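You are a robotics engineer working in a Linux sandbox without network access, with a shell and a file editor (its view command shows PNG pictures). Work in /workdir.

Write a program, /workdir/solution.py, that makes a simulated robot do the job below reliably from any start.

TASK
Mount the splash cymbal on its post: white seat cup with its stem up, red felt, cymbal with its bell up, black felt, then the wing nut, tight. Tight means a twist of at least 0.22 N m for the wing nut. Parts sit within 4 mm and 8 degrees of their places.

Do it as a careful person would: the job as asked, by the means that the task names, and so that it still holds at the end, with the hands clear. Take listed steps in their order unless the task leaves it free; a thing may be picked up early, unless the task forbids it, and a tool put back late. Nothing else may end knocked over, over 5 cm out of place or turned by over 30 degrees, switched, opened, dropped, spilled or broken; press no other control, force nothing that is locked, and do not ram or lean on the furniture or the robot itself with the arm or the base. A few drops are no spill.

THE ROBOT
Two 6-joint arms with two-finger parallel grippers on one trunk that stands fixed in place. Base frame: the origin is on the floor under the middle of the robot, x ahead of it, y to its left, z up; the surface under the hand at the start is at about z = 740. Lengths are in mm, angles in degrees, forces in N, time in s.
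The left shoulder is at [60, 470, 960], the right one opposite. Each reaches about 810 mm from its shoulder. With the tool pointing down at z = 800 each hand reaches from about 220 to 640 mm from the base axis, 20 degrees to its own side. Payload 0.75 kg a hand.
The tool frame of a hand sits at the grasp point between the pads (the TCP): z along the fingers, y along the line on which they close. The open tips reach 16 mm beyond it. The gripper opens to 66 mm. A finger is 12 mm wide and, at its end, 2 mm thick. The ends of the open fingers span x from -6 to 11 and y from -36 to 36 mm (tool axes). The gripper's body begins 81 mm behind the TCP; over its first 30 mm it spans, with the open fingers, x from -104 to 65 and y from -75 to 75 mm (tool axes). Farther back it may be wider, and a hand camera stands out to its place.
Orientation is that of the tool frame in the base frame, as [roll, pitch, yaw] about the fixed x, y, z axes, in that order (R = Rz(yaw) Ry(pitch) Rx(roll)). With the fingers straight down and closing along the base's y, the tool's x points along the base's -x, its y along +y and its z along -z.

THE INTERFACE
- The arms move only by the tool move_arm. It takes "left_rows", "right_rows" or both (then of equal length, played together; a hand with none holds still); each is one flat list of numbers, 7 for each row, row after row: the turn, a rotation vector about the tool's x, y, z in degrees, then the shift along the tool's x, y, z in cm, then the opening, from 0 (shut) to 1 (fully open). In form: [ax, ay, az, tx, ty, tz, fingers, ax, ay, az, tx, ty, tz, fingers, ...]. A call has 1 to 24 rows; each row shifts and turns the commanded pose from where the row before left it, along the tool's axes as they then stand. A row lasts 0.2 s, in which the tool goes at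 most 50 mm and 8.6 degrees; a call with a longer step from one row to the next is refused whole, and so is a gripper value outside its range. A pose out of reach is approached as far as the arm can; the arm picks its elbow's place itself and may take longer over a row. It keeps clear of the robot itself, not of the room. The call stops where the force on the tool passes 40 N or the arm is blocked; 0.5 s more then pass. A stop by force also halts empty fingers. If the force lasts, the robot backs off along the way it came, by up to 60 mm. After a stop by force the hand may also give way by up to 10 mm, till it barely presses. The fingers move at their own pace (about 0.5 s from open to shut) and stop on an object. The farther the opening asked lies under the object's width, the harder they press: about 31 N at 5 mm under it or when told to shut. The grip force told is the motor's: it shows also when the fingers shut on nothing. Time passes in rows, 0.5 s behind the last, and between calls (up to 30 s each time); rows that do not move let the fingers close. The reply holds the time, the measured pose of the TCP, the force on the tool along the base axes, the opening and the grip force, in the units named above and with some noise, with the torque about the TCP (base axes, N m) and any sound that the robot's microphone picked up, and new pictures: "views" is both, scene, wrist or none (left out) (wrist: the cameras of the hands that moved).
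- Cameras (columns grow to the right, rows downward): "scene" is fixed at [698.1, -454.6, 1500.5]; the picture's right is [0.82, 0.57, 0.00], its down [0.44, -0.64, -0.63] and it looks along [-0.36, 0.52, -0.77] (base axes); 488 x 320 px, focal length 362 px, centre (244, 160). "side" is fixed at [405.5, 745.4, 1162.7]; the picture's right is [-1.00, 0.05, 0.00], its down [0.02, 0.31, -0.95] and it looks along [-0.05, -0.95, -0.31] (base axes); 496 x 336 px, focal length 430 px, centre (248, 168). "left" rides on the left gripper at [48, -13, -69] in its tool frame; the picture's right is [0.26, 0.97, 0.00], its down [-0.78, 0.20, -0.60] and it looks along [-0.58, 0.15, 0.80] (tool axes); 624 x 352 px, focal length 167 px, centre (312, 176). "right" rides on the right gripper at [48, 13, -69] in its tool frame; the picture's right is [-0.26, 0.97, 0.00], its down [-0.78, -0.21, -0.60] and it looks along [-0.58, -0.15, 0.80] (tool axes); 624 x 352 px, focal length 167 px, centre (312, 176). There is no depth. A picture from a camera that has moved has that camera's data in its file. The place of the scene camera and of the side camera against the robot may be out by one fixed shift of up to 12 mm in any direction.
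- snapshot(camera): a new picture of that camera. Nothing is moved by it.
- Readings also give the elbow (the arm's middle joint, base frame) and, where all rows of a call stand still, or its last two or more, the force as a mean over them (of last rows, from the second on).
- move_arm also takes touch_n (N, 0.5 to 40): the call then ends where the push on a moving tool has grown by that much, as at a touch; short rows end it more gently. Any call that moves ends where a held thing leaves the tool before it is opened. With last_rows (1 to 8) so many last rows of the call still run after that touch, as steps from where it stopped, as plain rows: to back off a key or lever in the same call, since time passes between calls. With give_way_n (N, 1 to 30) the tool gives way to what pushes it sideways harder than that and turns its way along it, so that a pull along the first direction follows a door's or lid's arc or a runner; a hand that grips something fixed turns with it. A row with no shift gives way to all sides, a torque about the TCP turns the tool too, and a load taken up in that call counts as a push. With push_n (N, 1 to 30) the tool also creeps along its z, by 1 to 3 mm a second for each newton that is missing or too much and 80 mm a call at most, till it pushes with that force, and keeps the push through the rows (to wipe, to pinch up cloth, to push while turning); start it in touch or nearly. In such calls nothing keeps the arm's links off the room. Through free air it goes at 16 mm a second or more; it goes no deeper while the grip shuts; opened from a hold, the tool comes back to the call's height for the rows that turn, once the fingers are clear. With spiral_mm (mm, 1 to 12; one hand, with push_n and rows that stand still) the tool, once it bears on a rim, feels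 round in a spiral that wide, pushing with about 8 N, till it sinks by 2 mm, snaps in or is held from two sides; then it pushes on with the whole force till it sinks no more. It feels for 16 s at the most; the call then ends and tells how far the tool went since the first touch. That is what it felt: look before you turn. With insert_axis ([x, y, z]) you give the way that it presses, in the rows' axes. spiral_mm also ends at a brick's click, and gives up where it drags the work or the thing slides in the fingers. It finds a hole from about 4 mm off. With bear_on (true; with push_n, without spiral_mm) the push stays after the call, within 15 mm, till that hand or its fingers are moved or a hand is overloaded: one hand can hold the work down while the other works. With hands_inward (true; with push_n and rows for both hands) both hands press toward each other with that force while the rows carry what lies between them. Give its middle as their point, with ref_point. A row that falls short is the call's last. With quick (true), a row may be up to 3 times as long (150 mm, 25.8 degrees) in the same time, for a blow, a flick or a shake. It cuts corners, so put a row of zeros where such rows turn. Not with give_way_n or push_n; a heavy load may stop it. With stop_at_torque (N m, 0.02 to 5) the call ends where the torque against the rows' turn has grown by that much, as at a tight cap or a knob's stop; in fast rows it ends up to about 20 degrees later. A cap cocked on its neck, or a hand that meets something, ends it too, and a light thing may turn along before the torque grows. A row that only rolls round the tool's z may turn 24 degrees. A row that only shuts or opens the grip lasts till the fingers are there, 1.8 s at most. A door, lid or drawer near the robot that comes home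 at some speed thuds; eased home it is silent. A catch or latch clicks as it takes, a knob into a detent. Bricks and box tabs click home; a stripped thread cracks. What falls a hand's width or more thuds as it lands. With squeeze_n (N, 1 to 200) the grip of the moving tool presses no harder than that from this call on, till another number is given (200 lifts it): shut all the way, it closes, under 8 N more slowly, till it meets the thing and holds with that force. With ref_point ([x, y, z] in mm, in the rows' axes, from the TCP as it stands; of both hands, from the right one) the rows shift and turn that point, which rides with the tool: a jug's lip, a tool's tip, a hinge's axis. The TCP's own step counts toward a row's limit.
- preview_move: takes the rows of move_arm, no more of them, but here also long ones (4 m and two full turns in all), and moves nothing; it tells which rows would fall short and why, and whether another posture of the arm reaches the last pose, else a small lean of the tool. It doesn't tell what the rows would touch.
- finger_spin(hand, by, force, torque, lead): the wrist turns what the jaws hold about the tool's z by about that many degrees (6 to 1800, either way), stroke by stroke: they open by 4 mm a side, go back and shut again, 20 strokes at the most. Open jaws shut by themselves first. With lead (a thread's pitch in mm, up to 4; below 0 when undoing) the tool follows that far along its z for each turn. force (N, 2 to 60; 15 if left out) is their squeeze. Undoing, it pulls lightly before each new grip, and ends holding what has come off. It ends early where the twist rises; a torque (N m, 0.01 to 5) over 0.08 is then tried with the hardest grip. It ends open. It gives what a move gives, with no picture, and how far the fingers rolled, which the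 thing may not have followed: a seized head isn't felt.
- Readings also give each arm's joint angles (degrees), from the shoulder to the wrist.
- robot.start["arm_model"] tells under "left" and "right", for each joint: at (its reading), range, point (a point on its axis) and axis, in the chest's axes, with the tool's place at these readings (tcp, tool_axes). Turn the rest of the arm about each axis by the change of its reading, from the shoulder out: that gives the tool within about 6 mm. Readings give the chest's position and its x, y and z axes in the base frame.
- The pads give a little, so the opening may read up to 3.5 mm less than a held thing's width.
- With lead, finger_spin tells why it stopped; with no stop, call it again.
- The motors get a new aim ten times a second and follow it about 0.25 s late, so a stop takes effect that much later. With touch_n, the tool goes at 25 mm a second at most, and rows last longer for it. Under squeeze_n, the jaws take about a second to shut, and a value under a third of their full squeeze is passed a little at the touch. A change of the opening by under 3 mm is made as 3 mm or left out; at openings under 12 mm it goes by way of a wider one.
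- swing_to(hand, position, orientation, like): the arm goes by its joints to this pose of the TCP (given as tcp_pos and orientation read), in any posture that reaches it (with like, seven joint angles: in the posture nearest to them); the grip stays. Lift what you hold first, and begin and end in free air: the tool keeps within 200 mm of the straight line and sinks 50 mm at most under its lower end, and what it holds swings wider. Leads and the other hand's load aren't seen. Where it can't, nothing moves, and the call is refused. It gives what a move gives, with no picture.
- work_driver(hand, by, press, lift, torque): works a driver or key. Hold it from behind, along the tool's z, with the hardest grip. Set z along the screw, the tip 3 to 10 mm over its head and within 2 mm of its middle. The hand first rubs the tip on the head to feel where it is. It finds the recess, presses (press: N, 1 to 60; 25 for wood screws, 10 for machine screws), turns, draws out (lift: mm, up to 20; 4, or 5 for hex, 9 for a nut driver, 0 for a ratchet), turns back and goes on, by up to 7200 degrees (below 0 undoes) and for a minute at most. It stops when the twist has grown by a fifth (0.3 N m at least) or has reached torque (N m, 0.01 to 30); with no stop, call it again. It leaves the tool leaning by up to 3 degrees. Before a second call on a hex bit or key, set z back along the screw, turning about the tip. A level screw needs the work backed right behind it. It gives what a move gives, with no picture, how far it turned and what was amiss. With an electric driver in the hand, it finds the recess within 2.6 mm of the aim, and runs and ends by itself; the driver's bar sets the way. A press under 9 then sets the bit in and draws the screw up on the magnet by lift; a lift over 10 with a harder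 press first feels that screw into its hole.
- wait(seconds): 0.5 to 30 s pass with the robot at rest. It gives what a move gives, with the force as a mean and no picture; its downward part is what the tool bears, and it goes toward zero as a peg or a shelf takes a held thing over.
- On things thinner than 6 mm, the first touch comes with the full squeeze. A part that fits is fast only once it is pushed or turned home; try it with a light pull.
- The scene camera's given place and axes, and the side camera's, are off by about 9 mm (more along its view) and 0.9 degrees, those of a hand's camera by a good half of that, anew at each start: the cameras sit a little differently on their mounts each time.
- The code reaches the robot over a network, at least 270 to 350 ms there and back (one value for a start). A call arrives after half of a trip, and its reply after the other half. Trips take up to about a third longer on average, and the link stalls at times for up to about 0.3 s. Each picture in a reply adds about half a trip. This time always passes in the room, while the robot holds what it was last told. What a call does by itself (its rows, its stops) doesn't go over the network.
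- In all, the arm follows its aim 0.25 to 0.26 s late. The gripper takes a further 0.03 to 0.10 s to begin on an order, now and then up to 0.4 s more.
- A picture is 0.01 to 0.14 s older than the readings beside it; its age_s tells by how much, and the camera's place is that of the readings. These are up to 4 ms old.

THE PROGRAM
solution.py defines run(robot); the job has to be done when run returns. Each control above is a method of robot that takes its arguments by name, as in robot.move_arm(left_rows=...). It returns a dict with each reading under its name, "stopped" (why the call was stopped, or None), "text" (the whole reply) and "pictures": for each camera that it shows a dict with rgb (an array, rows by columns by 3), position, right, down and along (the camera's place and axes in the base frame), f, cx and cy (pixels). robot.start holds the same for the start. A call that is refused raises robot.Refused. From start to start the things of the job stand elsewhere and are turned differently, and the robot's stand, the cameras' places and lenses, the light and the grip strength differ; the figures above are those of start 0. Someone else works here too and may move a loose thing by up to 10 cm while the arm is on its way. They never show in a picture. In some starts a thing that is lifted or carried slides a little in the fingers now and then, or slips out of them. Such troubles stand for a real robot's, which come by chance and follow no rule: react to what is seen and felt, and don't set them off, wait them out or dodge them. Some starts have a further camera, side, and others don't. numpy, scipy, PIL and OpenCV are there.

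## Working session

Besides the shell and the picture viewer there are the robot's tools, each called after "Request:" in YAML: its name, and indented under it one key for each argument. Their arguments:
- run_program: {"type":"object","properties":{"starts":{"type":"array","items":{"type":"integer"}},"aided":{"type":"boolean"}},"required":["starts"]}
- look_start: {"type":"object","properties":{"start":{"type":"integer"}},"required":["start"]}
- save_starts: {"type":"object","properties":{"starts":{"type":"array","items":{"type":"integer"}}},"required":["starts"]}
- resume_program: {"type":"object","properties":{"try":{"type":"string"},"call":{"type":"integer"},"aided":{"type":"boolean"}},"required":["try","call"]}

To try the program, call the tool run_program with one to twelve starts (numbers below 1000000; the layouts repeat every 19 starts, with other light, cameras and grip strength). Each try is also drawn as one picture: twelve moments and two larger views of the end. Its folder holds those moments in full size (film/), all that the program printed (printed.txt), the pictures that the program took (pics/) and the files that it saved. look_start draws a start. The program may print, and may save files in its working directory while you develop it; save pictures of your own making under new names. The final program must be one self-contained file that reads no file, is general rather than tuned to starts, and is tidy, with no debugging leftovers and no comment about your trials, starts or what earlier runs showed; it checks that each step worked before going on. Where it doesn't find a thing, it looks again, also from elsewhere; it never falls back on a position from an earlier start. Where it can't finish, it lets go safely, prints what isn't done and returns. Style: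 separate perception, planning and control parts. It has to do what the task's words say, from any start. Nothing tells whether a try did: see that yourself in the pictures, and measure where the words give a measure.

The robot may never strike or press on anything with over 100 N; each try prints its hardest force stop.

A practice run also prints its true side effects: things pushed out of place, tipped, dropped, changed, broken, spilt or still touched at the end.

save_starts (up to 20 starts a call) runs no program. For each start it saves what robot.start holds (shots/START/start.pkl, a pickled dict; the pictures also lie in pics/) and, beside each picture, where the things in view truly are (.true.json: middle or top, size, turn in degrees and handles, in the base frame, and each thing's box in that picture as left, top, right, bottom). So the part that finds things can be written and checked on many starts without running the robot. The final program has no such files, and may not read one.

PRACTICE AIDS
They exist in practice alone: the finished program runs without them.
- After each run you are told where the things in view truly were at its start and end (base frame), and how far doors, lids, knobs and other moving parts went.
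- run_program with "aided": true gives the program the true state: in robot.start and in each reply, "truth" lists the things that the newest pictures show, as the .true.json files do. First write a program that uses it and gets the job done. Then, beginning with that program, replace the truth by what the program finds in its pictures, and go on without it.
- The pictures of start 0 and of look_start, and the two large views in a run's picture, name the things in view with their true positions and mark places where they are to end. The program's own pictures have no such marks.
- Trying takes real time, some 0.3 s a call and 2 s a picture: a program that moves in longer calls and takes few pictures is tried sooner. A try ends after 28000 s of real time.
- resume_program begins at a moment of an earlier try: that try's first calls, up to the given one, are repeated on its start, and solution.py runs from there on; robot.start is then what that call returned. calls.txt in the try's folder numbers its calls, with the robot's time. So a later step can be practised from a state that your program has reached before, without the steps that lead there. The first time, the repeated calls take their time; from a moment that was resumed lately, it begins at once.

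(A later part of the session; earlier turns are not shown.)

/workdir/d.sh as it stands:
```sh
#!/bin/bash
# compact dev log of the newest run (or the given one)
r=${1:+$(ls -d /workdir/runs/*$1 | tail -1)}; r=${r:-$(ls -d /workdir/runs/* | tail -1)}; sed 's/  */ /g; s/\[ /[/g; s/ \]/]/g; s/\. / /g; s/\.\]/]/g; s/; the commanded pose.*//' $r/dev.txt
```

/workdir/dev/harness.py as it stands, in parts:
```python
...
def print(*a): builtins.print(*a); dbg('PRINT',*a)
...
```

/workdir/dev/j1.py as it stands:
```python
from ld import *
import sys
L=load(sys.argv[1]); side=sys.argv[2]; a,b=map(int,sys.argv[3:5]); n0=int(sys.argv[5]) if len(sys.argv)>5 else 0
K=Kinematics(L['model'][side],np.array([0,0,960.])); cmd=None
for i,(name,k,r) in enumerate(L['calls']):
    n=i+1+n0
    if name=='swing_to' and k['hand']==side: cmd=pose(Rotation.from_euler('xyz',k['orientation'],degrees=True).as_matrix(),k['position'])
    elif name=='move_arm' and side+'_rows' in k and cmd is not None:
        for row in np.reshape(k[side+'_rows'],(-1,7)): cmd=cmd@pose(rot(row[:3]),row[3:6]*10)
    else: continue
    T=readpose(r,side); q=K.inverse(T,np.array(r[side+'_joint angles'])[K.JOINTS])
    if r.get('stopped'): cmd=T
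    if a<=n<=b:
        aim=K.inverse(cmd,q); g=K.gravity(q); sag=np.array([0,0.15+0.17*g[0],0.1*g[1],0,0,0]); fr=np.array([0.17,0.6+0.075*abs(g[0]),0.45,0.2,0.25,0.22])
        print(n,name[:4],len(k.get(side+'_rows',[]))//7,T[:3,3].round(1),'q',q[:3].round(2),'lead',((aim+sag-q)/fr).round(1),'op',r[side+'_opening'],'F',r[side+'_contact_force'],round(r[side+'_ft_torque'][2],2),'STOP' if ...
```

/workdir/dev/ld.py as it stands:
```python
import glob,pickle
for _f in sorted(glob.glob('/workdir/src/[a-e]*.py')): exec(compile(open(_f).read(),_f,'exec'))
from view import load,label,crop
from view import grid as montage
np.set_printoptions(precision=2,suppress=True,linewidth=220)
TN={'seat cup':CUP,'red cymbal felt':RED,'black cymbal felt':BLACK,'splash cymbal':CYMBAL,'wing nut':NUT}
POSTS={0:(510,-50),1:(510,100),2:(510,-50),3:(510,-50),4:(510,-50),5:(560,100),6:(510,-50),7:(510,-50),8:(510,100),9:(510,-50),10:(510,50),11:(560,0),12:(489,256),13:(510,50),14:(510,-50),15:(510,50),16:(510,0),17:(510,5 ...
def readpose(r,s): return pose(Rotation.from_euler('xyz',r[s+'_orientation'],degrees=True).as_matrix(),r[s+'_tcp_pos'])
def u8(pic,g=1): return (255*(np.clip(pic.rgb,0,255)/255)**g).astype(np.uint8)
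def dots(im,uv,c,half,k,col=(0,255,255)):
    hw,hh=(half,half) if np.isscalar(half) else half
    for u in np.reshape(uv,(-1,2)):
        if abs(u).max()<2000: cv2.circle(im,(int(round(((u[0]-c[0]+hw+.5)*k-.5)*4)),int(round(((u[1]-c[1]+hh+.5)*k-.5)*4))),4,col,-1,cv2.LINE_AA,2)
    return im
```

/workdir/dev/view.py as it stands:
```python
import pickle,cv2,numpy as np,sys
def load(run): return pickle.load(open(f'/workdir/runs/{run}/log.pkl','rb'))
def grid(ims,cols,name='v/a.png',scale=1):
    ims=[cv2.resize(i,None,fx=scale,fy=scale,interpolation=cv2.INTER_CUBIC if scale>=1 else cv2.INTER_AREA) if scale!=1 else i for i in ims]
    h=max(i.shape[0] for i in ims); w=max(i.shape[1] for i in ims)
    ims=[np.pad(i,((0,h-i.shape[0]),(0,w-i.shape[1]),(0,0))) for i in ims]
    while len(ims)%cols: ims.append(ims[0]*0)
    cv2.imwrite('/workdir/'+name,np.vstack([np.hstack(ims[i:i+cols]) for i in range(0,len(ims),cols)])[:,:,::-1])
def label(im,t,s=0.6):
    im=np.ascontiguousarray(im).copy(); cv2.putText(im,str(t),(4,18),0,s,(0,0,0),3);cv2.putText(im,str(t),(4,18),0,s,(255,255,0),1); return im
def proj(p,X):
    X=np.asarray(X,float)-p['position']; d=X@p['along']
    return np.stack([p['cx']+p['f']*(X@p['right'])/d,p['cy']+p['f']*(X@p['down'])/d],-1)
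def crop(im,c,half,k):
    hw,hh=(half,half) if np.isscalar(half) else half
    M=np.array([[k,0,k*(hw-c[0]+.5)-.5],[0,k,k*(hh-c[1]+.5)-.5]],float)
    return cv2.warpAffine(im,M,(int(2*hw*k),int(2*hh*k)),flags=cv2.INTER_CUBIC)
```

Request:
run_program:
  starts: [13,14,15,17,18]
  aided: true

```text
start 13: the program ran to its end; ended at 953 s after 414 calls; force stops 1, the hardest at 93 N; side effects: none; picture: runs/044_start13/film.png
truly, at the start (base frame, mm): seat cup middle [377.0, -6.0, 756.0], turned 104.0 degrees; red cymbal felt middle [506.0, -121.0, 746.0], turned 159.0 degrees; splash cymbal middle [427.0, 150.0, 794.0], turned -115.0 degrees; black cymbal felt middle [412.0, -193.0, 746.0], turned 36.0 degrees; wing nut middle [426.0, -77.0, 750.0], turned 175.0 degrees; cymbal rest middle [427.0, 150.0, 775.0], turned -115.0 degrees; brass base plate middle [450.0, -365.0, 761.0], turned -90.0 degrees; amplifier leaflet middle [696.0, 270.0, 873.0], turned 90.0 degrees
truly, at the end (base frame, mm): seat cup middle [511.0, 50.0, 826.0], turned 71.0 degrees; red cymbal felt middle [511.0, 50.0, 824.0], turned -153.0 degrees; splash cymbal middle [511.0, 49.0, 822.0], turned -131.0 degrees; black cymbal felt middle [510.0, 49.0, 837.0], turned 172.0 degrees; wing nut middle [510.0, 50.0, 856.0], turned -125.0 degrees; white spacer middle [430.0, -505.0, 747.0], turned -90.0 degrees; brass base plate middle [450.0, -365.0, 761.0], turned -90.0 degrees; pickup cover middle [555.0, -365.0, 748.0], turned -93.0 degrees

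start 14: the program ran to its end; ended at 411 s after 260 calls; force stops 0; side effects: none; picture: runs/044_start14/film.png
truly, at the start (base frame, mm): seat cup middle [547.0, -144.0, 756.0], turned -152.0 degrees; red cymbal felt middle [535.0, 81.0, 746.0], turned -132.0 degrees; splash cymbal middle [421.0, 124.0, 794.0], turned -88.0 degrees; black cymbal felt middle [415.0, -120.0, 746.0], turned 125.0 degrees; wing nut middle [421.0, -209.0, 750.0], turned -53.0 degrees; cymbal rest middle [421.0, 124.0, 775.0], turned -88.0 degrees; amplifier leaflet middle [696.0, 170.0, 873.0], turned 90.0 degrees
truly, at the end (base frame, mm): seat cup middle [510.0, -50.0, 826.0], turned 178.0 degrees; red cymbal felt middle [510.0, -50.0, 824.0], turned -1.0 degrees; splash cymbal middle [421.0, 124.0, 794.0], turned -88.0 degrees; black cymbal felt middle [415.0, -120.0, 746.0], turned 125.0 degrees; wing nut middle [384.0, -218.0, 753.0], turned 2.0 degrees; brass base plate middle [450.0, -465.0, 761.0], turned -90.0 degrees; white spacer middle [430.0, -605.0, 747.0], turned -90.0 degrees; pickup cover middle [555.0, -465.0, 748.0], turned -93.0 degrees
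Stopped: the cymbal was not found. Not done: cymbal not mounted, black felt not mounted, wing nut not mounted, wing nut not tight.

start 15: the program ran to its end; ended at 926 s after 404 calls; force stops 0; side effects: none; picture: runs/044_start15/film.png
truly, at the start (base frame, mm): seat cup middle [415.0, 145.0, 756.0], turned -88.0 degrees; red cymbal felt middle [431.0, 11.0, 746.0], turned 23.0 degrees; splash cymbal middle [469.0, 250.0, 794.0], turned -122.0 degrees; black cymbal felt middle [319.0, -160.0, 746.0], turned 13.0 degrees; wing nut middle [438.0, -69.0, 750.0], turned 33.0 degrees; cymbal rest middle [469.0, 250.0, 775.0], turned -122.0 degrees; brass base plate middle [450.0, -365.0, 761.0], turned -90.0 degrees; plate rest middle [450.0, -365.0, 747.0], turned -90.0 degrees; amplifier leaflet middle [696.0, 270.0, 873.0], turned 90.0 degrees; pickup cover middle [555.0, -365.0, 748.0], turned -93.0 degrees
truly, at the end (base frame, mm): seat cup middle [509.0, 50.0, 826.0], turned 125.0 degrees; red cymbal felt middle [510.0, 50.0, 824.0], turned -62.0 degrees; splash cymbal middle [509.0, 50.0, 822.0], turned 167.0 degrees; black cymbal felt middle [509.0, 50.0, 838.0], turned -174.0 degrees; wing nut middle [510.0, 50.0, 856.0], turned 65.0 degrees; white spacer middle [430.0, -505.0, 747.0], turned -90.0 degrees; brass base plate middle [450.0, -365.0, 761.0], turned -90.0 degrees; plate rest middle [450.0, -365.0, 747.0], turned -90.0 degrees; cymbal rest middle [469.0, 250.0, 775.0], turned -122.0 degrees; pickup cover middle [555.0, -365.0, 748.0], turned -93.0 degrees

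start 17: the program ran to its end; ended at 965 s after 399 calls; force stops 0; side effects: none; picture: runs/044_start17/film.png
truly, at the start (base frame, mm): seat cup middle [542.0, -27.0, 756.0], turned 106.0 degrees; red cymbal felt middle [414.0, -43.0, 746.0], turned -131.0 degrees; splash cymbal middle [468.0, 237.0, 794.0], turned -104.0 degrees; black cymbal felt middle [407.0, -183.0, 746.0], turned 85.0 degrees; wing nut middle [477.0, -62.0, 750.0], turned -106.0 degrees; cymbal rest middle [468.0, 237.0, 775.0], turned -104.0 degrees; brass base plate middle [450.0, -365.0, 761.0], turned -90.0 degrees
truly, at the end (base frame, mm): seat cup middle [510.0, 49.0, 826.0], turned 81.0 degrees; red cymbal felt middle [510.0, 49.0, 824.0], turned -119.0 degrees; splash cymbal middle [510.0, 49.0, 822.0], turned -107.0 degrees; black cymbal felt middle [510.0, 48.0, 838.0], turned 119.0 degrees; wing nut middle [510.0, 50.0, 857.0], turned -94.0 degrees; white spacer middle [430.0, -505.0, 747.0], turned -90.0 degrees; brass base plate middle [450.0, -365.0, 761.0], turned -90.0 degrees; cymbal rest middle [468.0, 237.0, 775.0], turned -104.0 degrees; pickup cover middle [555.0, -365.0, 748.0], turned -93.0 degrees

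start 18: the program ran to its end; ended at 370 s after 232 calls; force stops 0; side effects: none; picture: runs/044_start18/film.png
truly, at the start (base frame, mm): seat cup middle [503.0, 135.0, 756.0], turned -179.0 degrees; red cymbal felt middle [396.0, -167.0, 746.0], turned -135.0 degrees; splash cymbal middle [452.0, 277.0, 794.0], turned -75.0 degrees; black cymbal felt middle [538.0, -54.0, 746.0], turned -135.0 degrees; wing nut middle [444.0, -71.0, 750.0], turned -139.0 degrees; cymbal rest middle [452.0, 277.0, 775.0], turned -75.0 degrees; brass base plate middle [450.0, -365.0, 761.0], turned -90.0 degrees; amplifier leaflet middle [696.0, 270.0, 873.0], turned 90.0 degrees; pickup cover middle [555.0, -365.0, 748.0], turned -93.0 degrees
truly, at the end (base frame, mm): seat cup middle [510.0, 50.0, 826.0], turned -100.0 degrees; red cymbal felt middle [482.0, 26.0, 752.0], turned -68.0 degrees; splash cymbal middle [452.0, 277.0, 794.0], turned -75.0 degrees; black cymbal felt middle [538.0, -54.0, 746.0], turned -135.0 degrees; wing nut middle [452.0, -81.0, 753.0], turned -140.0 degrees; white spacer middle [430.0, -505.0, 747.0], turned -90.0 degrees; brass base plate middle [450.0, -365.0, 761.0], turned -90.0 degrees; cymbal rest middle [452.0, 277.0, 775.0], turned -75.0 degrees; pickup cover middle [555.0, -365.0, 748.0], turned -93.0 degrees
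truly, parts that move: teal tape mailer right lid wing turns from 90 (shut) to 0 (open) degrees: 0 at the start, 0 to 0 on the way, 0 at the end; teal tape mailer tuck flap turns from 90 (shut) to 0 (open) degrees: -0 at the start, -0 to -0 on the way, -0 at the end
wing nut: stopped in row 5 (left hand): the held thing left the tool; the commanded pose is now the measured one; trying again
wing nut: it is no longer where it was; trying again
Stopped: the red felt was not found. Not done: red felt not mounted, cymbal not mounted, black felt not mounted, wing nut not mounted, wing nut not tight.
```

```bash
cd /workdir; echo ==13; ./d.sh 044_start13 | grep -E -B3 -A3 "force" | cut -c1-170; ./d.sh 044_start13 | grep stroke | tail -4 | cut -c1-170; echo ==14;  ./d.sh 044_start14 | grep -E "cymbal" | cut -c1-150 | head -14; echo ==18; ./d.sh 044_start18 | grep -vE " look " | sed -n '/STEP red/,$p' | cut -c1-170 | head -36;  echo ==17; ./d.sh 044_start17 | grep -E "stroke|onpost w" | tail -6 | cut -c1-170
```

```text
==13
#403 ! move_arm stopped in row 4 (right hand): the torque grew by the amount asked
#405 move r contact [510.4 45.8 864.4] miss [-0.2 -0.2 0.2 0 0.2 -1.3] F [-2.4 -3.3 6.2]
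#406 ! move_arm stopped in row 8 (right hand): the torque grew by the amount asked
#407 ! swing_to stopped (right hand): the force on the tool passed its limit at 93 N (the readings are fro stopped (right hand): the force on the tool passed its limit at
#409 stroke r True from 4 51:-0.11 51:-0.10! 50:-0.04! off [2 0.2 8.9]
#410 look r [513 46 875] corr [0.4 0.1 0.3] YB
#410 onpost wing nut 0.43 [-1.2 0.2 0.2] y54 t1 true [510 50 856] y-125 t0 z103
#344 stroke l False from -57 -8:-0.06 40:-0.05 88:-0.14 136:-0.06 155:-0.03 off [1.8 0.3 6.7]
#356 stroke l False from -52 -4:-0.07 44:-0.09 92:-0.12 140:-0.15 155:-0.05 off [1.8 1 4.4]
#390 stroke l False from -53 -5:-0.04 43:-0.17 89:-0.50 112:-0.01! 124:0.00! 126:-0.16! 130:-0.11! 132:-0.15! 127:-0.15! 153:-0.32 off [6.1 7.5 5.6]
#409 stroke r True from 4 51:-0.11 51:-0.10! 50:-0.04! off [2 0.2 8.9]
==14
#26 find cymbal [426.4 124.9 793.7] y-0 t0 true [421 124 794] y-88 t0 z44
#29 PLAN cymbal right 90 65 65 4
#29 PLAN cymbal right -90 70 60 3
#123 STEP cymbal mount_cymbal
#135 PLAN cymbal left 90 -80 -35 5
#135 PLAN cymbal right -90 70 60 3
#141 match cymbal [0.9] [422 123.9 793.7] y-0 t0 true [421 124 794] y-88 t0 z44
#146 match cymbal [0.88] [421.9 124 793.7] y0 t0 true [421 124 794] y-88 t0 z44
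#149 find cymbal False true [421 124 794] y-88 t0 z44
#152 find cymbal [421.8 124.2 793.8] y-0 t0 true [421 124 794] y-88 t0 z44
#155 match cymbal [0.9] [422 124 793.8] y0 t0 true [421 124 794] y-88 t0 z44
#155 find cymbal False true [421 124 794] y-88 t0 z44
#158 find cymbal [422.4 123.8 793.7] y-0 t0 true [421 124 794] y-88 t0 z44
#161 match cymbal [0.89] [421.9 124 793.8] y-0 t0 true [421 124 794] y-88 t0 z44
==18
#95 STEP red felt mount
#95 PLAN red felt right 1 w33 t34 h-40 at [396.3 -168.7] -> post t34 h50
#104 move r contact [392.6 -165.4 760] miss [0.1 -0.1 -0.2 -0 0.2 -0.3] F [-1 -2.6 1]
#105 grip 33.6
#107 hand red felt 0.96 d [0.4 -0.9 -0.2 -2.6 -0.5 2.3] [396.9 -169.7 786.1] y-40 t1 true [395 -167 787] y-135 t0 z41 op 33.4
#111 hand red felt 0.87 d [-2.2 -0.1 0.4 0.5 0.4 -0.6] [510.3 49 877] y51 t2 true [509 48 878] y-51 t2 z131 op 33.1
#114 settle [0.1 -0.6 1.5] [-2.6 -1.4 -5.8]
#115 move r contact [505.1 44.5 865.4] miss [-0.4 0.1 0.3 -0.3 -0.6 -1.9] F [2 3.8 2.3]
#116 hand red felt 0.83 d [3.8 -25.1 -0.4 -2.2 -0.3 -0.6] [509.8 48.1 852.4] y50 t25 true [509 48 852] y-59 t27 z98 op 32.9
#118 move r contact [468.8 1.8 854.8] miss [0.6 -0.1 0.4 -42.1 -48.1 -3.8] F [-1.3 -1 0.6]
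#119 move r contact [472 6.3 854.9] miss [1.5 -1 0.5 -38.8 -43.6 15.8] F [-0.6 -0.3 0.6]
#121 move r [462.9 -1.3 907.1] miss [0 -0.1 0.3 -9.2 -7.7 0.8] F [5.9 5.8 0.3]
#122 onpost red felt 0.32 [-1.5 -1.6 -7.1] y-0 t3 true [482 26 752] y-68 t5 z4
#124 move r [460.8 -3.9 922.1] miss [-0.1 0.1 0.2 -3 -2.6 0.8] F [-0.6 -1.9 -1.6]
#129 onpost red felt 0.13 [-1 0.3 -1.4] y-1 t3 true [482 26 752] y-68 t5 z4
#132 onpost red felt 0.19 [-1.3 0.5 -0.2] y1 t2 true [482 26 752] y-68 t5 z4
#135 match red felt [None, 0.06] [495.4 38.1 758.7] y-3 t90 true [482 26 752] y-68 t5 z4
#135 route 3
#140 find red felt False true [482 26 752] y-68 t5 z4
#140 route 3
#145 find red felt False true [482 26 752] y-68 t5 z4
#149 find red felt [481.8 18.1 758.7] y-0 t90 true [482 26 752] y-68 t5 z4
#153 match red felt [0.81, 0.7] [487.4 25.4 746] y-0 t0 true [482 26 752] y-68 t5 z4
#153 find red felt False true [482 26 752] y-68 t5 z4
#156 find red felt False true [482 26 752] y-68 t5 z4
#159 find red felt False true [482 26 752] y-68 t5 z4
#159 route 3
#164 find red felt False true [482 26 752] y-68 t5 z4
#168 find red felt False true [482 26 752] y-68 t5 z4
#172 find red felt False true [482 26 752] y-68 t5 z4
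#175 find red felt False true [482 26 752] y-68 t5 z4
#179 find red felt False true [482 26 752] y-68 t5 z4
#179 route 3
#184 find red felt False true [482 26 752] y-68 t5 z4
#188 find red felt False true [482 26 752] y-68 t5 z4
#191 find red felt False true [482 26 752] y-68 t5 z4
==17
#362 stroke l False from -56 -8:-0.04 39:-0.06 87:-0.03 136:-0.01 155:-0.01 off [0.9 0.1 3.6]
#363 onpost wing nut 0.52 [0.5 0.6 1] y25 t2 true [510 50 857] y-156 t0 z104
#376 stroke l False from -58 -10:-0.04 38:-0.04 86:-0.05 134:-0.08 155:-0.01 off [4.8 -0.6 3.1]
#377 onpost wing nut 0.53 [0.8 1.5 1.5] y21 t2 true [510 50 857] y20 t0 z104
#394 stroke l True from -54 -7:-0.06 41:-0.09 89:-0.04 101:-0.19! 100:-0.17! off [-1.1 -1 2.6]
#395 onpost wing nut 0.51 [-0.8 -2.2 -3.7] y85 t1 true [510 50 857] y-94 t0 z104
```

```bash
cd /workdir/dev; python j1.py 044_start13 right 396 410 | cut -c1-170; python - <<'E'
from ld import *
L=load('044_start13')
for i in range(404,408):
    n,k,r=L['calls'][i]; print(i+1,n,r['t'],r['right_orientation'],r['right_joint angles'],r['right_ft_torque'],r['right_grip_force'],r.get('stops so far'))
print(L['calls'][406][2]['stopped'])
E
cd ..; for d in runs/0[234]*; do [ -f $d/dev.txt ] && grep -H "left the tool" $d/dev.txt | grep PRINT | cut -c6-90; done
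```

```text
396 swin 0 [508.5  46.3 911.8] q [49.27 54.09 37.19] lead [ 0.7  0.7  0.8  0.1 -2.5 -1.7] op 65.9 F [-5.7, -7.2, -0.8] 0.05 
398 move 1 [509.2  47.6 909.9] q [49.31 54.25 37.39] lead [0.5 0.6 0.3 0.4 0.5 2. ] op 65.9 F [1.7, 1.6, 1.3] 0.03 
399 move 23 [507.9  46.2 864.2] q [49.2  55.54 43.53] lead [-0.7  0.9  1.3  0.4 -0.6  0.7] op 65.9 F [0.5, 2.2, 1.7] -0.02 
400 swin 0 [507.2  46.4 863.9] q [49.23 55.62 43.36] lead [-0.2 -0.1  0.4 -0.5 -1.2 -0.5] op 65.9 F [-0.3, 1.0, 0.0] 0.0 
401 move 1 [507.9  46.4 864.8] q [49.21 55.56 43.38] lead [-0.1 -0.   0.4  0.2 -0.6 -0.1] op 28.9 F [1.9, 3.3, 0.2] 0.01 
402 move 24 [509.3  45.1 866.2] q [49.03 55.38 43.48] lead [ 0.9  0.1  0.1 -0.1 -0.6  2.5] op 29.4 F [2.6, 2.6, 0.7] 0.1 
403 move 24 [509.2  45.  866.1] q [49.12 55.36 43.53] lead [0.  1.3 0.9 0.  0.  0. ] op 29.4 F [1.3, 1.2, 0.9] 0.05 STOP
404 swin 0 [508.6  44.5 868. ] q [49.12 55.33 43.09] lead [-0.   0.   1.  -0.3 -3.3  1.7] op 29.4 F [-3.4, -6.4, -2.6] 0.09 
405 move 13 [507.9  45.9 864.1] q [49.3  55.64 43.28] lead [ 0.7  0.9  1.  -0.1 -0.5 -0.3] op 28.9 F [-2.4, -3.3, 6.2] -0.03 
406 move 24 [509.3  45.2 864.8] q [49.24 55.6  43.29] lead [0.  1.3 0.9 0.  0.  0. ] op 29.3 F [0.2, -0.1, 2.7] 0.09 STOP
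407 swin 0 [509.8  45.6 873.4] q [49.19 54.93 43.09] lead [0.  1.3 0.9 0.  0.  0. ] op 29.4 F [-0.3, -0.3, 3.7] 0.01 STOP
408 move 4 [509.9  46.2 874.4] q [49.26 54.95 42.91] lead [-0.4  1.3  1.3  0.9 -0.2 -4.4] op 28.9 F [-3.4, -2.8, 0.4] 0.01 
409 move 1 [509.7  45.9 874.2] q [49.24 55.03 42.72] lead [-0.3  1.3  1.7  0.5 -1.4 -2.3] op 65.9 F [-0.7, -0.1, -0.4] 0.0 
405 move_arm 938.4 [157.7, 23.5, -178.3] [49.3, 55.6, 0.0, 43.3, -1.2, 49.2, 43.4] [-0.08, -0.01, -0.03] 0.0 None
406 move_arm 940.7 [154.8, 20.6, 173.8] [49.2, 55.6, 0.0, 43.3, -1.5, 49.1, 51.4] [-0.14, -0.02, 0.09] 0.9 None
407 swing_to 942.0 [154.5, 21.0, 174.2] [49.2, 54.9, 0.0, 43.2, -1.4, 49.4, 50.8] [-0.23, 0.14, 0.01] 2.1 1, the hardest at 93 N
408 move_arm 943.6 [165.4, 29.6, -160.7] [49.2, 54.9, 0.0, 42.9, -1.4, 49.5, 26.6] [-0.02, 0.03, 0.01] 0.1 1, the hardest at 93 N
stopped (right hand): the force on the tool passed its limit at 93 N (the readings are from after the stop); the commanded pose is now the measured one
042_start11/dev.txt:#42 PRINT wing nut: stopped in row 7 (left hand): the held thing 
043_start11/dev.txt:#41 PRINT wing nut: stopped in row 5 (left hand): the held thing 
043_start13/dev.txt:#47 PRINT wing nut: stopped in row 6 (left hand): the held thing 
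044_start18/dev.txt:#43 PRINT wing nut: stopped in row 5 (left hand): the held thing 
```

```bash
cd /workdir && ls src dev runs | head -100 && wc -l src/*.py && cat src/e_job.py
```

```text
dev:
body.py
cal1.py
cal2.py
cal3.py
cov.py
e1.py
e10.py
e11.py
e12.py
e13.py
e14.py
e15.py
e2.py
e3.py
e4.py
e5.py
e6.py
e7.py
e8.py
e9.py
f1.py
f2.py
fing.py
fit.py
fr.py
fr2.py
harness.py
harness_old.py
iso.py
j1.py
j2.py
ld.py
lib.py
lv.py
m1.py
m2.py
m3.py
maps.py
n1.py
off.py
pl.py
pl2.py
pl3.py
prim.py
pv.py
sg.py
sg2.py
sub.py
sw.py
t1.py
t2.py
t3.py
t4.py
t5.py
t6.py
t7.py
view.py
x1.py
x_fric.py

runs:
002_start0
003_start0
003_start10
003_start6
004_start10
005_start5
006_start0
007_start0
008_start0
009_start10
010_start10
011_start10
012_start10
013_start10
014_start29
015_start10
016_start29
017_start29
018_start29
019_start29
020_start29
021_start29
022_start29
023_start38
023_start39
023_start40
023_start41
023_start42
023_start43
023_start44
023_start45
023_start46
023_start47
024_start48
024_start49
024_start50
024_start51
024_start52
  205 src/a_geometry.py
  123 src/b1_shapes.py
  334 src/b2_pictures.py
  250 src/b3_world.py
  357 src/c_planning.py
  147 src/d_control.py
  531 src/e_job.py
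 1947 total


@dataclass
class Load:
    """A part in a hand. held is its pose in the tool frame; way_back puts it back and leaves it."""
    name: str
    arm: Arm
    grasp: Grasp
    held: np.ndarray
    way_back: list

    @property
    def pose(self):
        return self.arm.pose @ self.held

    @property
    def gripped(self):
        return self.arm.opening > 0.55 * self.grasp.width


class Cell:
    """Both arms with what is known of the room: travelling, looking and searching."""

    PARKING = (320, 450, 1090)
    # For the left hand, and mirrored for the right: its place, its tilt, and the way its camera faces.
    SURVEY = [(360, 300, 1050, 5, 25), (400, 130, 1050, 15, -5), (400, 90, 1042, 8, 95),
              (470, 140, 1045, 10, -20), (400, 90, 1042, 8, -100), (335, -20, 1042, 17, -25)]
    SEARCH = [(x, y) for y in (0, -150, 150, -300, 300) for x in (400, 550)]

    def __init__(self, robot):
        chest = np.round(robot.start["chest position"], -1)
        self.world = World({side: Kinematics(robot.start["arm_model"][side], chest) for side in SIDES})
        self.arms = {side: Arm(robot, side, self.world) for side in SIDES}
        self.height_map = HeightMap()
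        self.load = None
        self.parked = {}
        for side, mirror in zip(SIDES, (1, -1)):
            T = pose(hand_axes(0), np.multiply(self.PARKING, [1, mirror, 1]))
            self.parked[side] = min(self.world.kinematics[side].postures(T), key=lambda q: abs(q[3]))

    def other(self, arm):
        return self.arms[SIDES[arm.side == "left"]]

    def room(self, *without):
        """The room with the idle arm parked."""
        return Room(self.world, self.height_map, self.world.things(without), self.parked)

    def room_now(self, arm):
        """The room for an arm, with the other arm and its load where they are."""
        carried = [(SHAPES[self.load.name], self.load.pose)] if self.load and self.load.arm is not arm else []
        return Room(self.world, self.height_map, self.world.things() + carried,
                    {side: self.arms[side].q for side in SIDES})

    # ---- travelling

    def _swing(self, arm, goal):
        for q in self.room_now(arm).route(arm.side, arm.q, goal, arm.opening):
            arm.swing(q)

    def park(self, arm):
        if abs(arm.q - self.parked[arm.side]).max() > 6:
            self._swing(arm, self.parked[arm.side])

    def travel(self, arm, path):
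        """Bring a hand to the start of a path. The other arm makes way, unless it holds a part."""
        if not self.load or self.load.arm is arm:
            self.park(self.other(arm))
        self._swing(arm, self.room().posture(arm.side, path))

    def rise(self, arm, height=165):
        """Lift the finger tips to this height over the table."""
        lift = TABLE + height - apply(arm.pose, TIP)[2]
        if lift > 5:
            arm.line(self.room().raised(arm.side, arm.pose, lift), 14)

    # ---- looking

    def look(self, arm, hidden_by=()):
        """A view, learnt from, and for each landmark in it whether it is there."""
        view = arm.photograph()
        for shape, T in hidden_by:
            view.cover(apply(T, shape.corners), 6)
        return view, self.world.observe(view)

    def look_at(self, target, distance, sides=SIDES, used=None):
        """A view of the target from a pose other than the used ones, to which it is added."""
        used = [] if used is None else used
        mounts = {side: arm.mount for side, arm in self.arms.items()}
        side, T = self.room().viewpoint(sides, mounts, target, distance, (25, 35, 45, 55), used)
        used.append(T)
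        self.travel(self.arms[side], [T])
        self.arms[side].grip(FULL_OPENING)
        return self.look(self.arms[side])[0]

    def survey(self):
        """Look over the whole table: find the round things, the free room, and the errors of the arms."""
        world, views = self.world, []
        for side, mirror in zip(SIDES, (1, -1)):
            for x, y, z, tilt, facing in self.SURVEY:
                point = np.array([x, y * mirror, z])
                heading = heading_of(point - world.kinematics[side].shoulder)
                self.travel(self.arms[side], [pose(hand_axes(heading, tilt, heading - facing * mirror), point)])
                views.append(self.arms[side].photograph())
        anywhere = np.array(list(product(range(250, 700, 6), range(-440, 440, 6))), float)
        for name in (POST, CYMBAL, RED, BLACK, CUP):
            world.find(name, views, anywhere)
        sightings = [world.observe(view) for view in views]
        for name in list(world.attitudes):
            if sum(2 * there[name] - 1 for there in sightings if name in there) <= 0:
                world.forget(name)
        self.height_map.carve([world.aim(view) for view in views], world.things())
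        return views

    def inspect(self, name, sides=SIDES):
        """Look at a thing from near and note how it lies; False if it is not there."""
        world = self.world
        view = self.look_at(world.middle(name), 130 + 1.8 * SHAPES[name].radius, sides)
        match = world.match(name, view, [shift(world.middle(name) * [1, 1, 0]) @ T for T in attitudes(name, True)], 16)
        world.forget(name)
        if match and discount(view, name, match, world.things()).score > RECOGNISED[name]:
            world.put(name, match.pose, 3)
            self.height_map.carve([], world.things())
        return name in world.attitudes

    def locate(self, name, views=(), near=None):
        """Find a thing: at and round the place near, in the views, or anywhere on the table."""
        world, used, lost = self.world, [], near is not None
        if lost:
            world.put(name, shift([*near[:2], TABLE + ON_REST * (name == CYMBAL)]), 20)
            if self.inspect(name):
                return
        for target in [None] * bool(views) + [near] * 3 * lost + self.SEARCH * 2:
            if target is not None:
                views = [self.look_at(np.r_[target[:2], TABLE], 230 + 1.5 * SHAPES[name].radius, used=used)]
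            places = self.height_map.table_places()
            for _ in range(3):
                if not world.find(name, views, places, lost):
                    break
                places = places[norm(places - world.middle(name)[:2]) > 25]
                if self.inspect(name):
                    return
        raise Deadlock(f"the {name} was not found")

    def confirm(self, name, arm):
        """Look at a thing that the hand is about to take; a setback if it has gone."""
        world = self.world
        view, there = self.look(arm)
        if not world.is_landmark(name):
            poses = [turn_about(world.middle(name), Z * angle) @ world.place(name) for angle in range(-12, 13, 4)]
            match = world.match(name, view, poses, 7)
            there[name] = not match or match.score > 0.65 * RECOGNISED[name]
            if match and there[name]:
                world.put(name, match.pose, 3)
        if not there.get(name, True):
            raise Setback("it is no longer where it was")


# ======================================================================================
# The job
# ======================================================================================

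class Job(Cell):
    """The steps of the job. Each takes a part's name and tells whether it is done."""

    ATTEMPTS = 10
    TWIST = 0.5  # N m at which a stroke on the nut ends

    def __init__(self, robot):
        super().__init__(robot)
        self.reserved = []
        self.last_at = {}
        self.tight = False

    def run(self):
        self.find_all(self.survey())
        self.clear_way()
        for name in PARTS:
            self.persist(name, {CYMBAL: self.mount_cymbal, NUT: self.fasten}.get(name, self.mount))

    def finish(self):
        """Let go and park both arms."""
        for _ in range(3):
            with suppress(Setback):
                self.let_go()
                for arm in self.arms.values():
                    self.park(arm)
                return

    def unfinished(self):
        return [f"{name} not mounted" for name in PARTS if name not in self.world.on_post] + \
            ["wing nut not tight"] * (not self.tight)

    def find_all(self, views):
        for name in (POST, *PARTS):
            if name not in self.world.attitudes:
                self.locate(name, views)
        self.world.tie(REST, CYMBAL, shift(Z * TABLE), 1.0)

    def persist(self, name, step):
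        """Repeat a step until it is done, finding its part anew after setbacks."""
        for _ in range(self.ATTEMPTS):
            try:
                if name not in self.world.attitudes:
                    self.let_go()
                    self.find_again(name)
                self.last_at[name] = self.world.middle(name)
                if step(name):
                    return
            except Setback as setback:
                print(f"{name}: {setback}; trying again")
                self.world.forget(name)
        raise Deadlock(f"the {name} could not be handled")

    def find_again(self, name):
        near, seat, used = self.last_at.get(name), self.seat(name)[:3, 3], []
        for _ in range(2 if near is not None and norm((near - seat)[:2]) < 30 else 0):
            if name not in self.world.attitudes:
                self.sits(name, self.look_at(seat, 110 + 1.8 * SHAPES[name].radius, used=used))
        if name not in self.world.attitudes:
            self.locate(name, near=near)

    def let_go(self):
        """Put back whatever is held, and lift the hands clear."""
        load = self.load
        if load and load.gripped:
            self.rise(load.arm)
            self.lower(load.arm, load.way_back[0])
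        if load:
            self.last_at[load.name] = apply(load.pose, SHAPES[load.name].middle)
            self.release(load.way_back[1:] if load.gripped else [])
        for arm in self.arms.values():
            self.rise(arm)
            arm.grip(FULL_OPENING)

    def release(self, way_out=()):
        """Open the hand that holds the load, and draw it back through the poses."""
        load, self.load = self.load, None
        load.arm.grip(load.grasp.opening)
        for T in way_out:
            load.arm.line(T, 6)

    def lower(self, arm, goal):
        """Bring a hand down to a goal on the table."""
        path = [self.room().raised(arm.side, goal, height) for height in (150, 20, 0)]
        self.travel(arm, path)
        arm.line(path[1])
        arm.line(goal, 3, free=False)

    # ---- the post

    def seat(self, name, height=None):
        return shift([*self.world.place(POST)[:2, 3], TABLE + (SEATS[name] if height is None else height)])

    def stack_under(self, name):
        return [(SHAPES[POST], self.world.place(POST))] + \
            [(SHAPES[under], self.seat(under)) for under in PARTS[:PARTS.index(name)]]

    def sits(self, name, view):
        """Whether the view shows the part at its seat or, the nut, on its thread; notes one stuck higher up."""
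        world, seat = self.world, self.seat(name)
        if name == CYMBAL:
            T, share = fit_cymbal(view, seat, world.things([name]))
            if share > 0.4 and norm(apply(T, HOLE) - apply(seat, HOLE)) < 6:
                world.stack(name, T if angle_between(T[:3, 2], Z) > 2.5 else seat)
        else:
            score, T = find_on_post(name, view, seat, world.things([name])) or (0, seat)
            if score > 0.6 * RECOGNISED[name]:
                if name == NUT or T[2, 3] < seat[2, 3] + 3.5:
                    world.stack(name, T if name == NUT else seat)
                else:
                    world.tie(name, POST, shift(Z * T[2, 3]), 0.8)
        return name in world.on_post

    # ---- the small parts

    def plan(self, name):
        at_post = self.room(POST, *PARTS[:PARTS.index(name) + 1])
        reserved = self.reserved if name in (BLACK, NUT) and CYMBAL not in self.world.on_post else []
        move = plan_part(name, self.world.place(name), self.seat(name), self.room(name),
                         at_post.furnished(self.stack_under(name)), at_post, reserved)
        if move.cost > HOPELESS:
            raise Setback("it lies where no hand can take it")
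        return move

    def make_ready(self, name):
        """Bring a part a move nearer to standing where it can be taken for mounting."""
        move = self.plan(name)
        if not move.mounts:
            self.put_down(self.take(name, move), move.goal)
        return move.mounts

    def mount(self, name):
        if name not in self.world.on_post:
            move = self.plan(name)
            (self.put_on if move.mounts else self.put_down)(self.take(name, move), move.goal)
        return name in self.world.on_post

    def take(self, name, move):
        world, room, grasp = self.world, self.room(), move.grasp
        arm, spin = self.arms[grasp.side], inv(world.place(name)) @ move.start
        hand = lambda height: room.raised(arm.side, world.place(name) @ spin @ grasp.hand, height)
        self.travel(arm, [hand(height) for height in (150, 45, 0)])
        arm.grip(grasp.opening)
        self.confirm(name, arm)
        for height, pace in ((50, 12), (15, 6)):
            arm.line(hand(height), pace)
            self.confirm(name, arm)
        arm.settle(hand(15), 2.5)
        if not arm.line(hand(0), 4, free=False) or gap(hand(0), arm.pose)[5] > 5:
            raise Setback("the fingers did not get down")
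        home, held = arm.pose, inv(arm.pose) @ world.place(name) @ spin
        held[1, 3] = inv(grasp.hand)[1, 3]
        for squeeze in (4, 6, 9) if name in FELTS else (200,):
            if arm.opening > grasp.width + 7:
                arm.grip(0, squeeze_n=squeeze)
        if abs(arm.opening - grasp.width) > 7:
            arm.grip(grasp.opening)
            raise Setback("the grip missed")
        world.forget(name)
        self.load = Load(name, arm, grasp, held, [shift(2 * Z) @ home])
        arm.line(room.raised(arm.side, home, 40), 10)
        self.see_load()
        self.rise(arm)
        return self.load

    def see_load(self):
        """Measure how the part sits in the fingers; a setback if it is gone."""
        load = self.load
        shape = shape_in_hand(load.name, load.arm.opening)
        view = self.look(load.arm, [(shape, load.pose)])[0]
        T, share = fit_in_hand(view, shape, load.pose, self.world.things())
        if not load.gripped:
            raise Setback("it slipped out of the fingers")
        if share > 0.4:
            load.held = inv(load.arm.pose) @ T

    def put_down(self, load, goal):
        self.lower(load.arm, shift(0.5 * Z) @ goal @ inv(load.held))
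        if not load.gripped:
            raise Setback("it slipped out of the fingers")
        self.release()
        self.last_at[load.name] = apply(goal, SHAPES[load.name].middle)
        self.rise(load.arm)
        self.locate(load.name, near=self.last_at[load.name])

    def put_on(self, load, goal):
        """Thread the part onto the rod, lower it to its seat, let go and see that it sits there."""
        name, arm, spin = load.name, load.arm, pose(goal[:3, :3])
        over = lambda height, aside=(0, 0, 0): shift(aside) @ self.seat(name, height) @ spin @ inv(load.held)
        height = lambda: load.pose[2, 3] - TABLE
        self.travel(arm, [over(152), over(SEATS[name])])
        entered = 107 if name in FELTS else 113
        for aside in [(0, 0, 0), (0, 0, 0), *ring(2.5, 0, 4)]:
            arm.line(over(132), 6)
            self.see_load()
            arm.line(over(123, aside), 3)
            arm.settle(over(123, aside))
            arm.line(over(entered, aside), 2.5, free=False)
            if name == NUT or name == CUP and height() > entered + 2.5:
                arm.seek(5, 4)
            felt_height = height()
            self.see_load()
            if max(felt_height, height()) < entered + 2.5 and norm(gap(load.pose, self.seat(name))[3:5]) < 8:
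                break
        else:
            raise Setback("it would not go onto the rod")
        for stop in () if name == NUT else (98, SEATS[name] + 1):
            arm.line(over(stop), 3, free=False)
            if name == CUP and height() > stop + 2.5:
                arm.seek(5, 4)
        self.last_at[name] = goal[:3, 3]
        self.release()
        self.rise(arm, 150)
        if not self.sits(name, self.look(arm)[0]):
            self.world.forget(name)

    # ---- the cymbal

    def plan_cymbal(self, *ignored):
        rest = [(SHAPES[REST], self.world.place(REST))]
        return plan_cymbal(self.world.place(CYMBAL), self.seat(CYMBAL)[:3, 3],
                           self.room(POST, REST, *PARTS[:3], *ignored), self.stack_under(CYMBAL), rest)

    def clear_way(self):
        """Stand the last two parts up, out of the way of the hand that will take the cymbal."""
        grip, freer = self.plan_cymbal(NUT), self.plan_cymbal(NUT, BLACK)
        self.reserved = (freer if freer.cost + EXTRA_MOVE < grip.cost else grip).corridor(self.world.place(CYMBAL))
        for name in (NUT, BLACK):
            self.persist(name, self.make_ready)

    def mount_cymbal(self, name):
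        world = self.world
        if name in world.on_post:
            return True
        for other in (BLACK, NUT):
            self.locate(other, near=self.last_at[other])
        grip = self.plan_cymbal()
        if grip.cost > self.plan_cymbal(NUT, BLACK).cost + 2 * EXTRA_MOVE:
            self.clear_way()
            grip = self.plan_cymbal()
        if grip.cost > HOPELESS:
            raise Setback("it lies where no hand can take it")
        if self.inspect(name, [grip.side]):
            world.tie(REST, CYMBAL, shift(Z * TABLE), 1.0)
            self.hang(self.pinch(grip), grip)
        return name in world.on_post

    def pinch(self, grip):
        """Take the cymbal off its rest and carry it over the post."""
        world, arm, post = self.world, self.arms[grip.side], self.seat(CYMBAL)[:3, 3]
        approach = lambda: grip.approach(world.place(CYMBAL))
        self.travel(arm, grip.whole_way(world.place(CYMBAL), post))
        arm.grip(grip.OPENING)
        for stage, pace in ((1, 12), (2, 5)):
            self.confirm(CYMBAL, arm)
            arm.line(approach()[stage], pace)
        self.look(arm)
        arm.settle(approach()[2], 2.5)
        arm.line(approach()[3], 5, free=False)
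        place = world.place(CYMBAL)
        world.forget(CYMBAL)
        self.load = Load(CYMBAL, arm, Grasp(grip.side, inv(grip.held()), grip.RELEASE, 1.0), grip.held(), grip.way_back(place))
        arm.grip(0, squeeze_n=8)
        arm.line(self.load.way_back[0], 3, free=False)
        arm.grip(0, squeeze_n=200)
        carry = grip.carry(place, post)
        for T, pace in ((carry[0], 6), (carry[-1], 14)):
            if not self.load.gripped:
                raise Setback("it slipped out of the fingers")
            arm.line(T, pace)
        return self.load

    def see_cymbal(self, watcher):
        """Measure how the cymbal hangs in the other hand's fingers; a setback if it is gone."""
        load = self.load
        view = self.look(watcher, [(SHAPES[CYMBAL], load.pose)])[0]
        T, share = fit_cymbal(view, load.pose, [(finger_shape(load.arm.opening), load.arm.pose)] + self.world.things())
        if share < 0.4:
            raise Setback("it is not seen in the fingers")
        load.held = inv(load.arm.pose) @ T

    def hang(self, load, grip):
        """Lower the cymbal onto the post under the eye of the other hand's camera."""
        arm, watcher, R = load.arm, self.other(load.arm), load.arm.pose[:3, :3]
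        over = lambda height: hand_at(self.seat(CYMBAL, height)[:3, 3], R, apply(load.held, HOLE))
        self.travel(watcher, [self.room_now(watcher).viewpoint(
            [watcher.side], {watcher.side: watcher.mount}, self.seat(CYMBAL, 85)[:3, 3], 260, (42, 50, 58))[1]])
        self.see_cymbal(watcher)
        for _ in range(4):
            arm.line(over(132), 6)
            self.see_cymbal(watcher)
            arm.line(over(122), 3)
            arm.settle(over(122))
            arm.line(over(108), 3, free=False)
            self.see_cymbal(watcher)
            if apply(load.pose, HOLE)[2] < TABLE + 113:
                break
        else:
            raise Setback("it would not go onto the rod")
        arm.line(over(100), 3, free=False)
        self.see_cymbal(watcher)
        arm.line(over(94), 3, free=False)
        self.last_at[CYMBAL] = self.seat(CYMBAL)[:3, 3]
        self.release(grip.release(self.seat(CYMBAL)[:3, 3])[2:])
        self.sits(CYMBAL, self.look(watcher, [(SHAPES[CYMBAL], self.seat(CYMBAL))])[0])
        self.park(watcher)

    # ---- the nut

    def fasten(self, name):
        """Mount the nut and turn it stroke by stroke; where a stroke fails, the other arm takes over."""
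        if not self.mount(name):
            return False
        nut = self.world.place(NUT)
        forks, arm = plan_forks(nut, self.room(NUT, POST, CUP, RED, BLACK)), None
        for _ in range(30):
            fork = forks[0]
            if arm is not self.arms[fork.side]:
                self.let_go()
                arm = self.arms[fork.side]
                self.travel(arm, fork.sweep(nut))
                nut = self.see_nut(arm)
            locked = self.stroke(arm, fork, nut)
            nut = self.see_nut(arm)
            if locked and nut[2, 3] < TABLE + SEATS[NUT] + 3.5:
                self.tight = True
                return True
            if abs(wrap(fork.roll(nut) + fork.CONTACT - fork.LAST_ROLL, 180)) > 25:
                forks.reverse()
        raise Deadlock("the nut does not get tight")

    def see_nut(self, arm):
        view = self.look(arm)[0]
        self.world.forget(NUT)
        if not self.sits(NUT, view):
            raise Setback("it is not seen on the rod")
        return self.world.place(NUT)

    def stroke(self, arm, fork, nut):
        """Push the wings round clockwise; True if twice in the same place they stood the full twist."""
        first, stops, locked = fork.first_roll(nut), [], False
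        arm.roll(first - fork.roll(arm.pose))
        arm.line(fork.hand(nut, first), 2)
        arm.settle(fork.hand(nut, first), 2.5)
        arm.relax()
        arm.grip(fork.opening)
        centred = arm.pose
        for _ in range(12):
            remaining = fork.LAST_ROLL - fork.roll(arm.pose)
            arm.roll(min(remaining, 48), 2, stop_at_torque=self.TWIST)
            if norm(gap(centred, arm.pose)[3:5]) > 9 or not arm.stopped and remaining < 48:
                break
            if arm.stopped and "torque" in arm.stopped:
                stops.append(fork.roll(arm.pose))
                locked = len(stops) > 1 and abs(stops[-1] - stops[-2]) < 2
            if locked:
                break
            if arm.stopped or abs(arm.twist) > 0.2:
                arm.line(fork.hand(nut, fork.roll(arm.pose) - 8), 2, free=False)
        arm.roll(-25, 8)
        arm.grip(FULL_OPENING)
        return locked


def run(robot):
    job = Job(robot)
    try:
        job.run()
    except (Deadlock, Setback, robot.Refused) as problem:
        print(f"Stopped: {problem}. Not done: {', '.join(job.unfinished())}.")
    job.finish()
```

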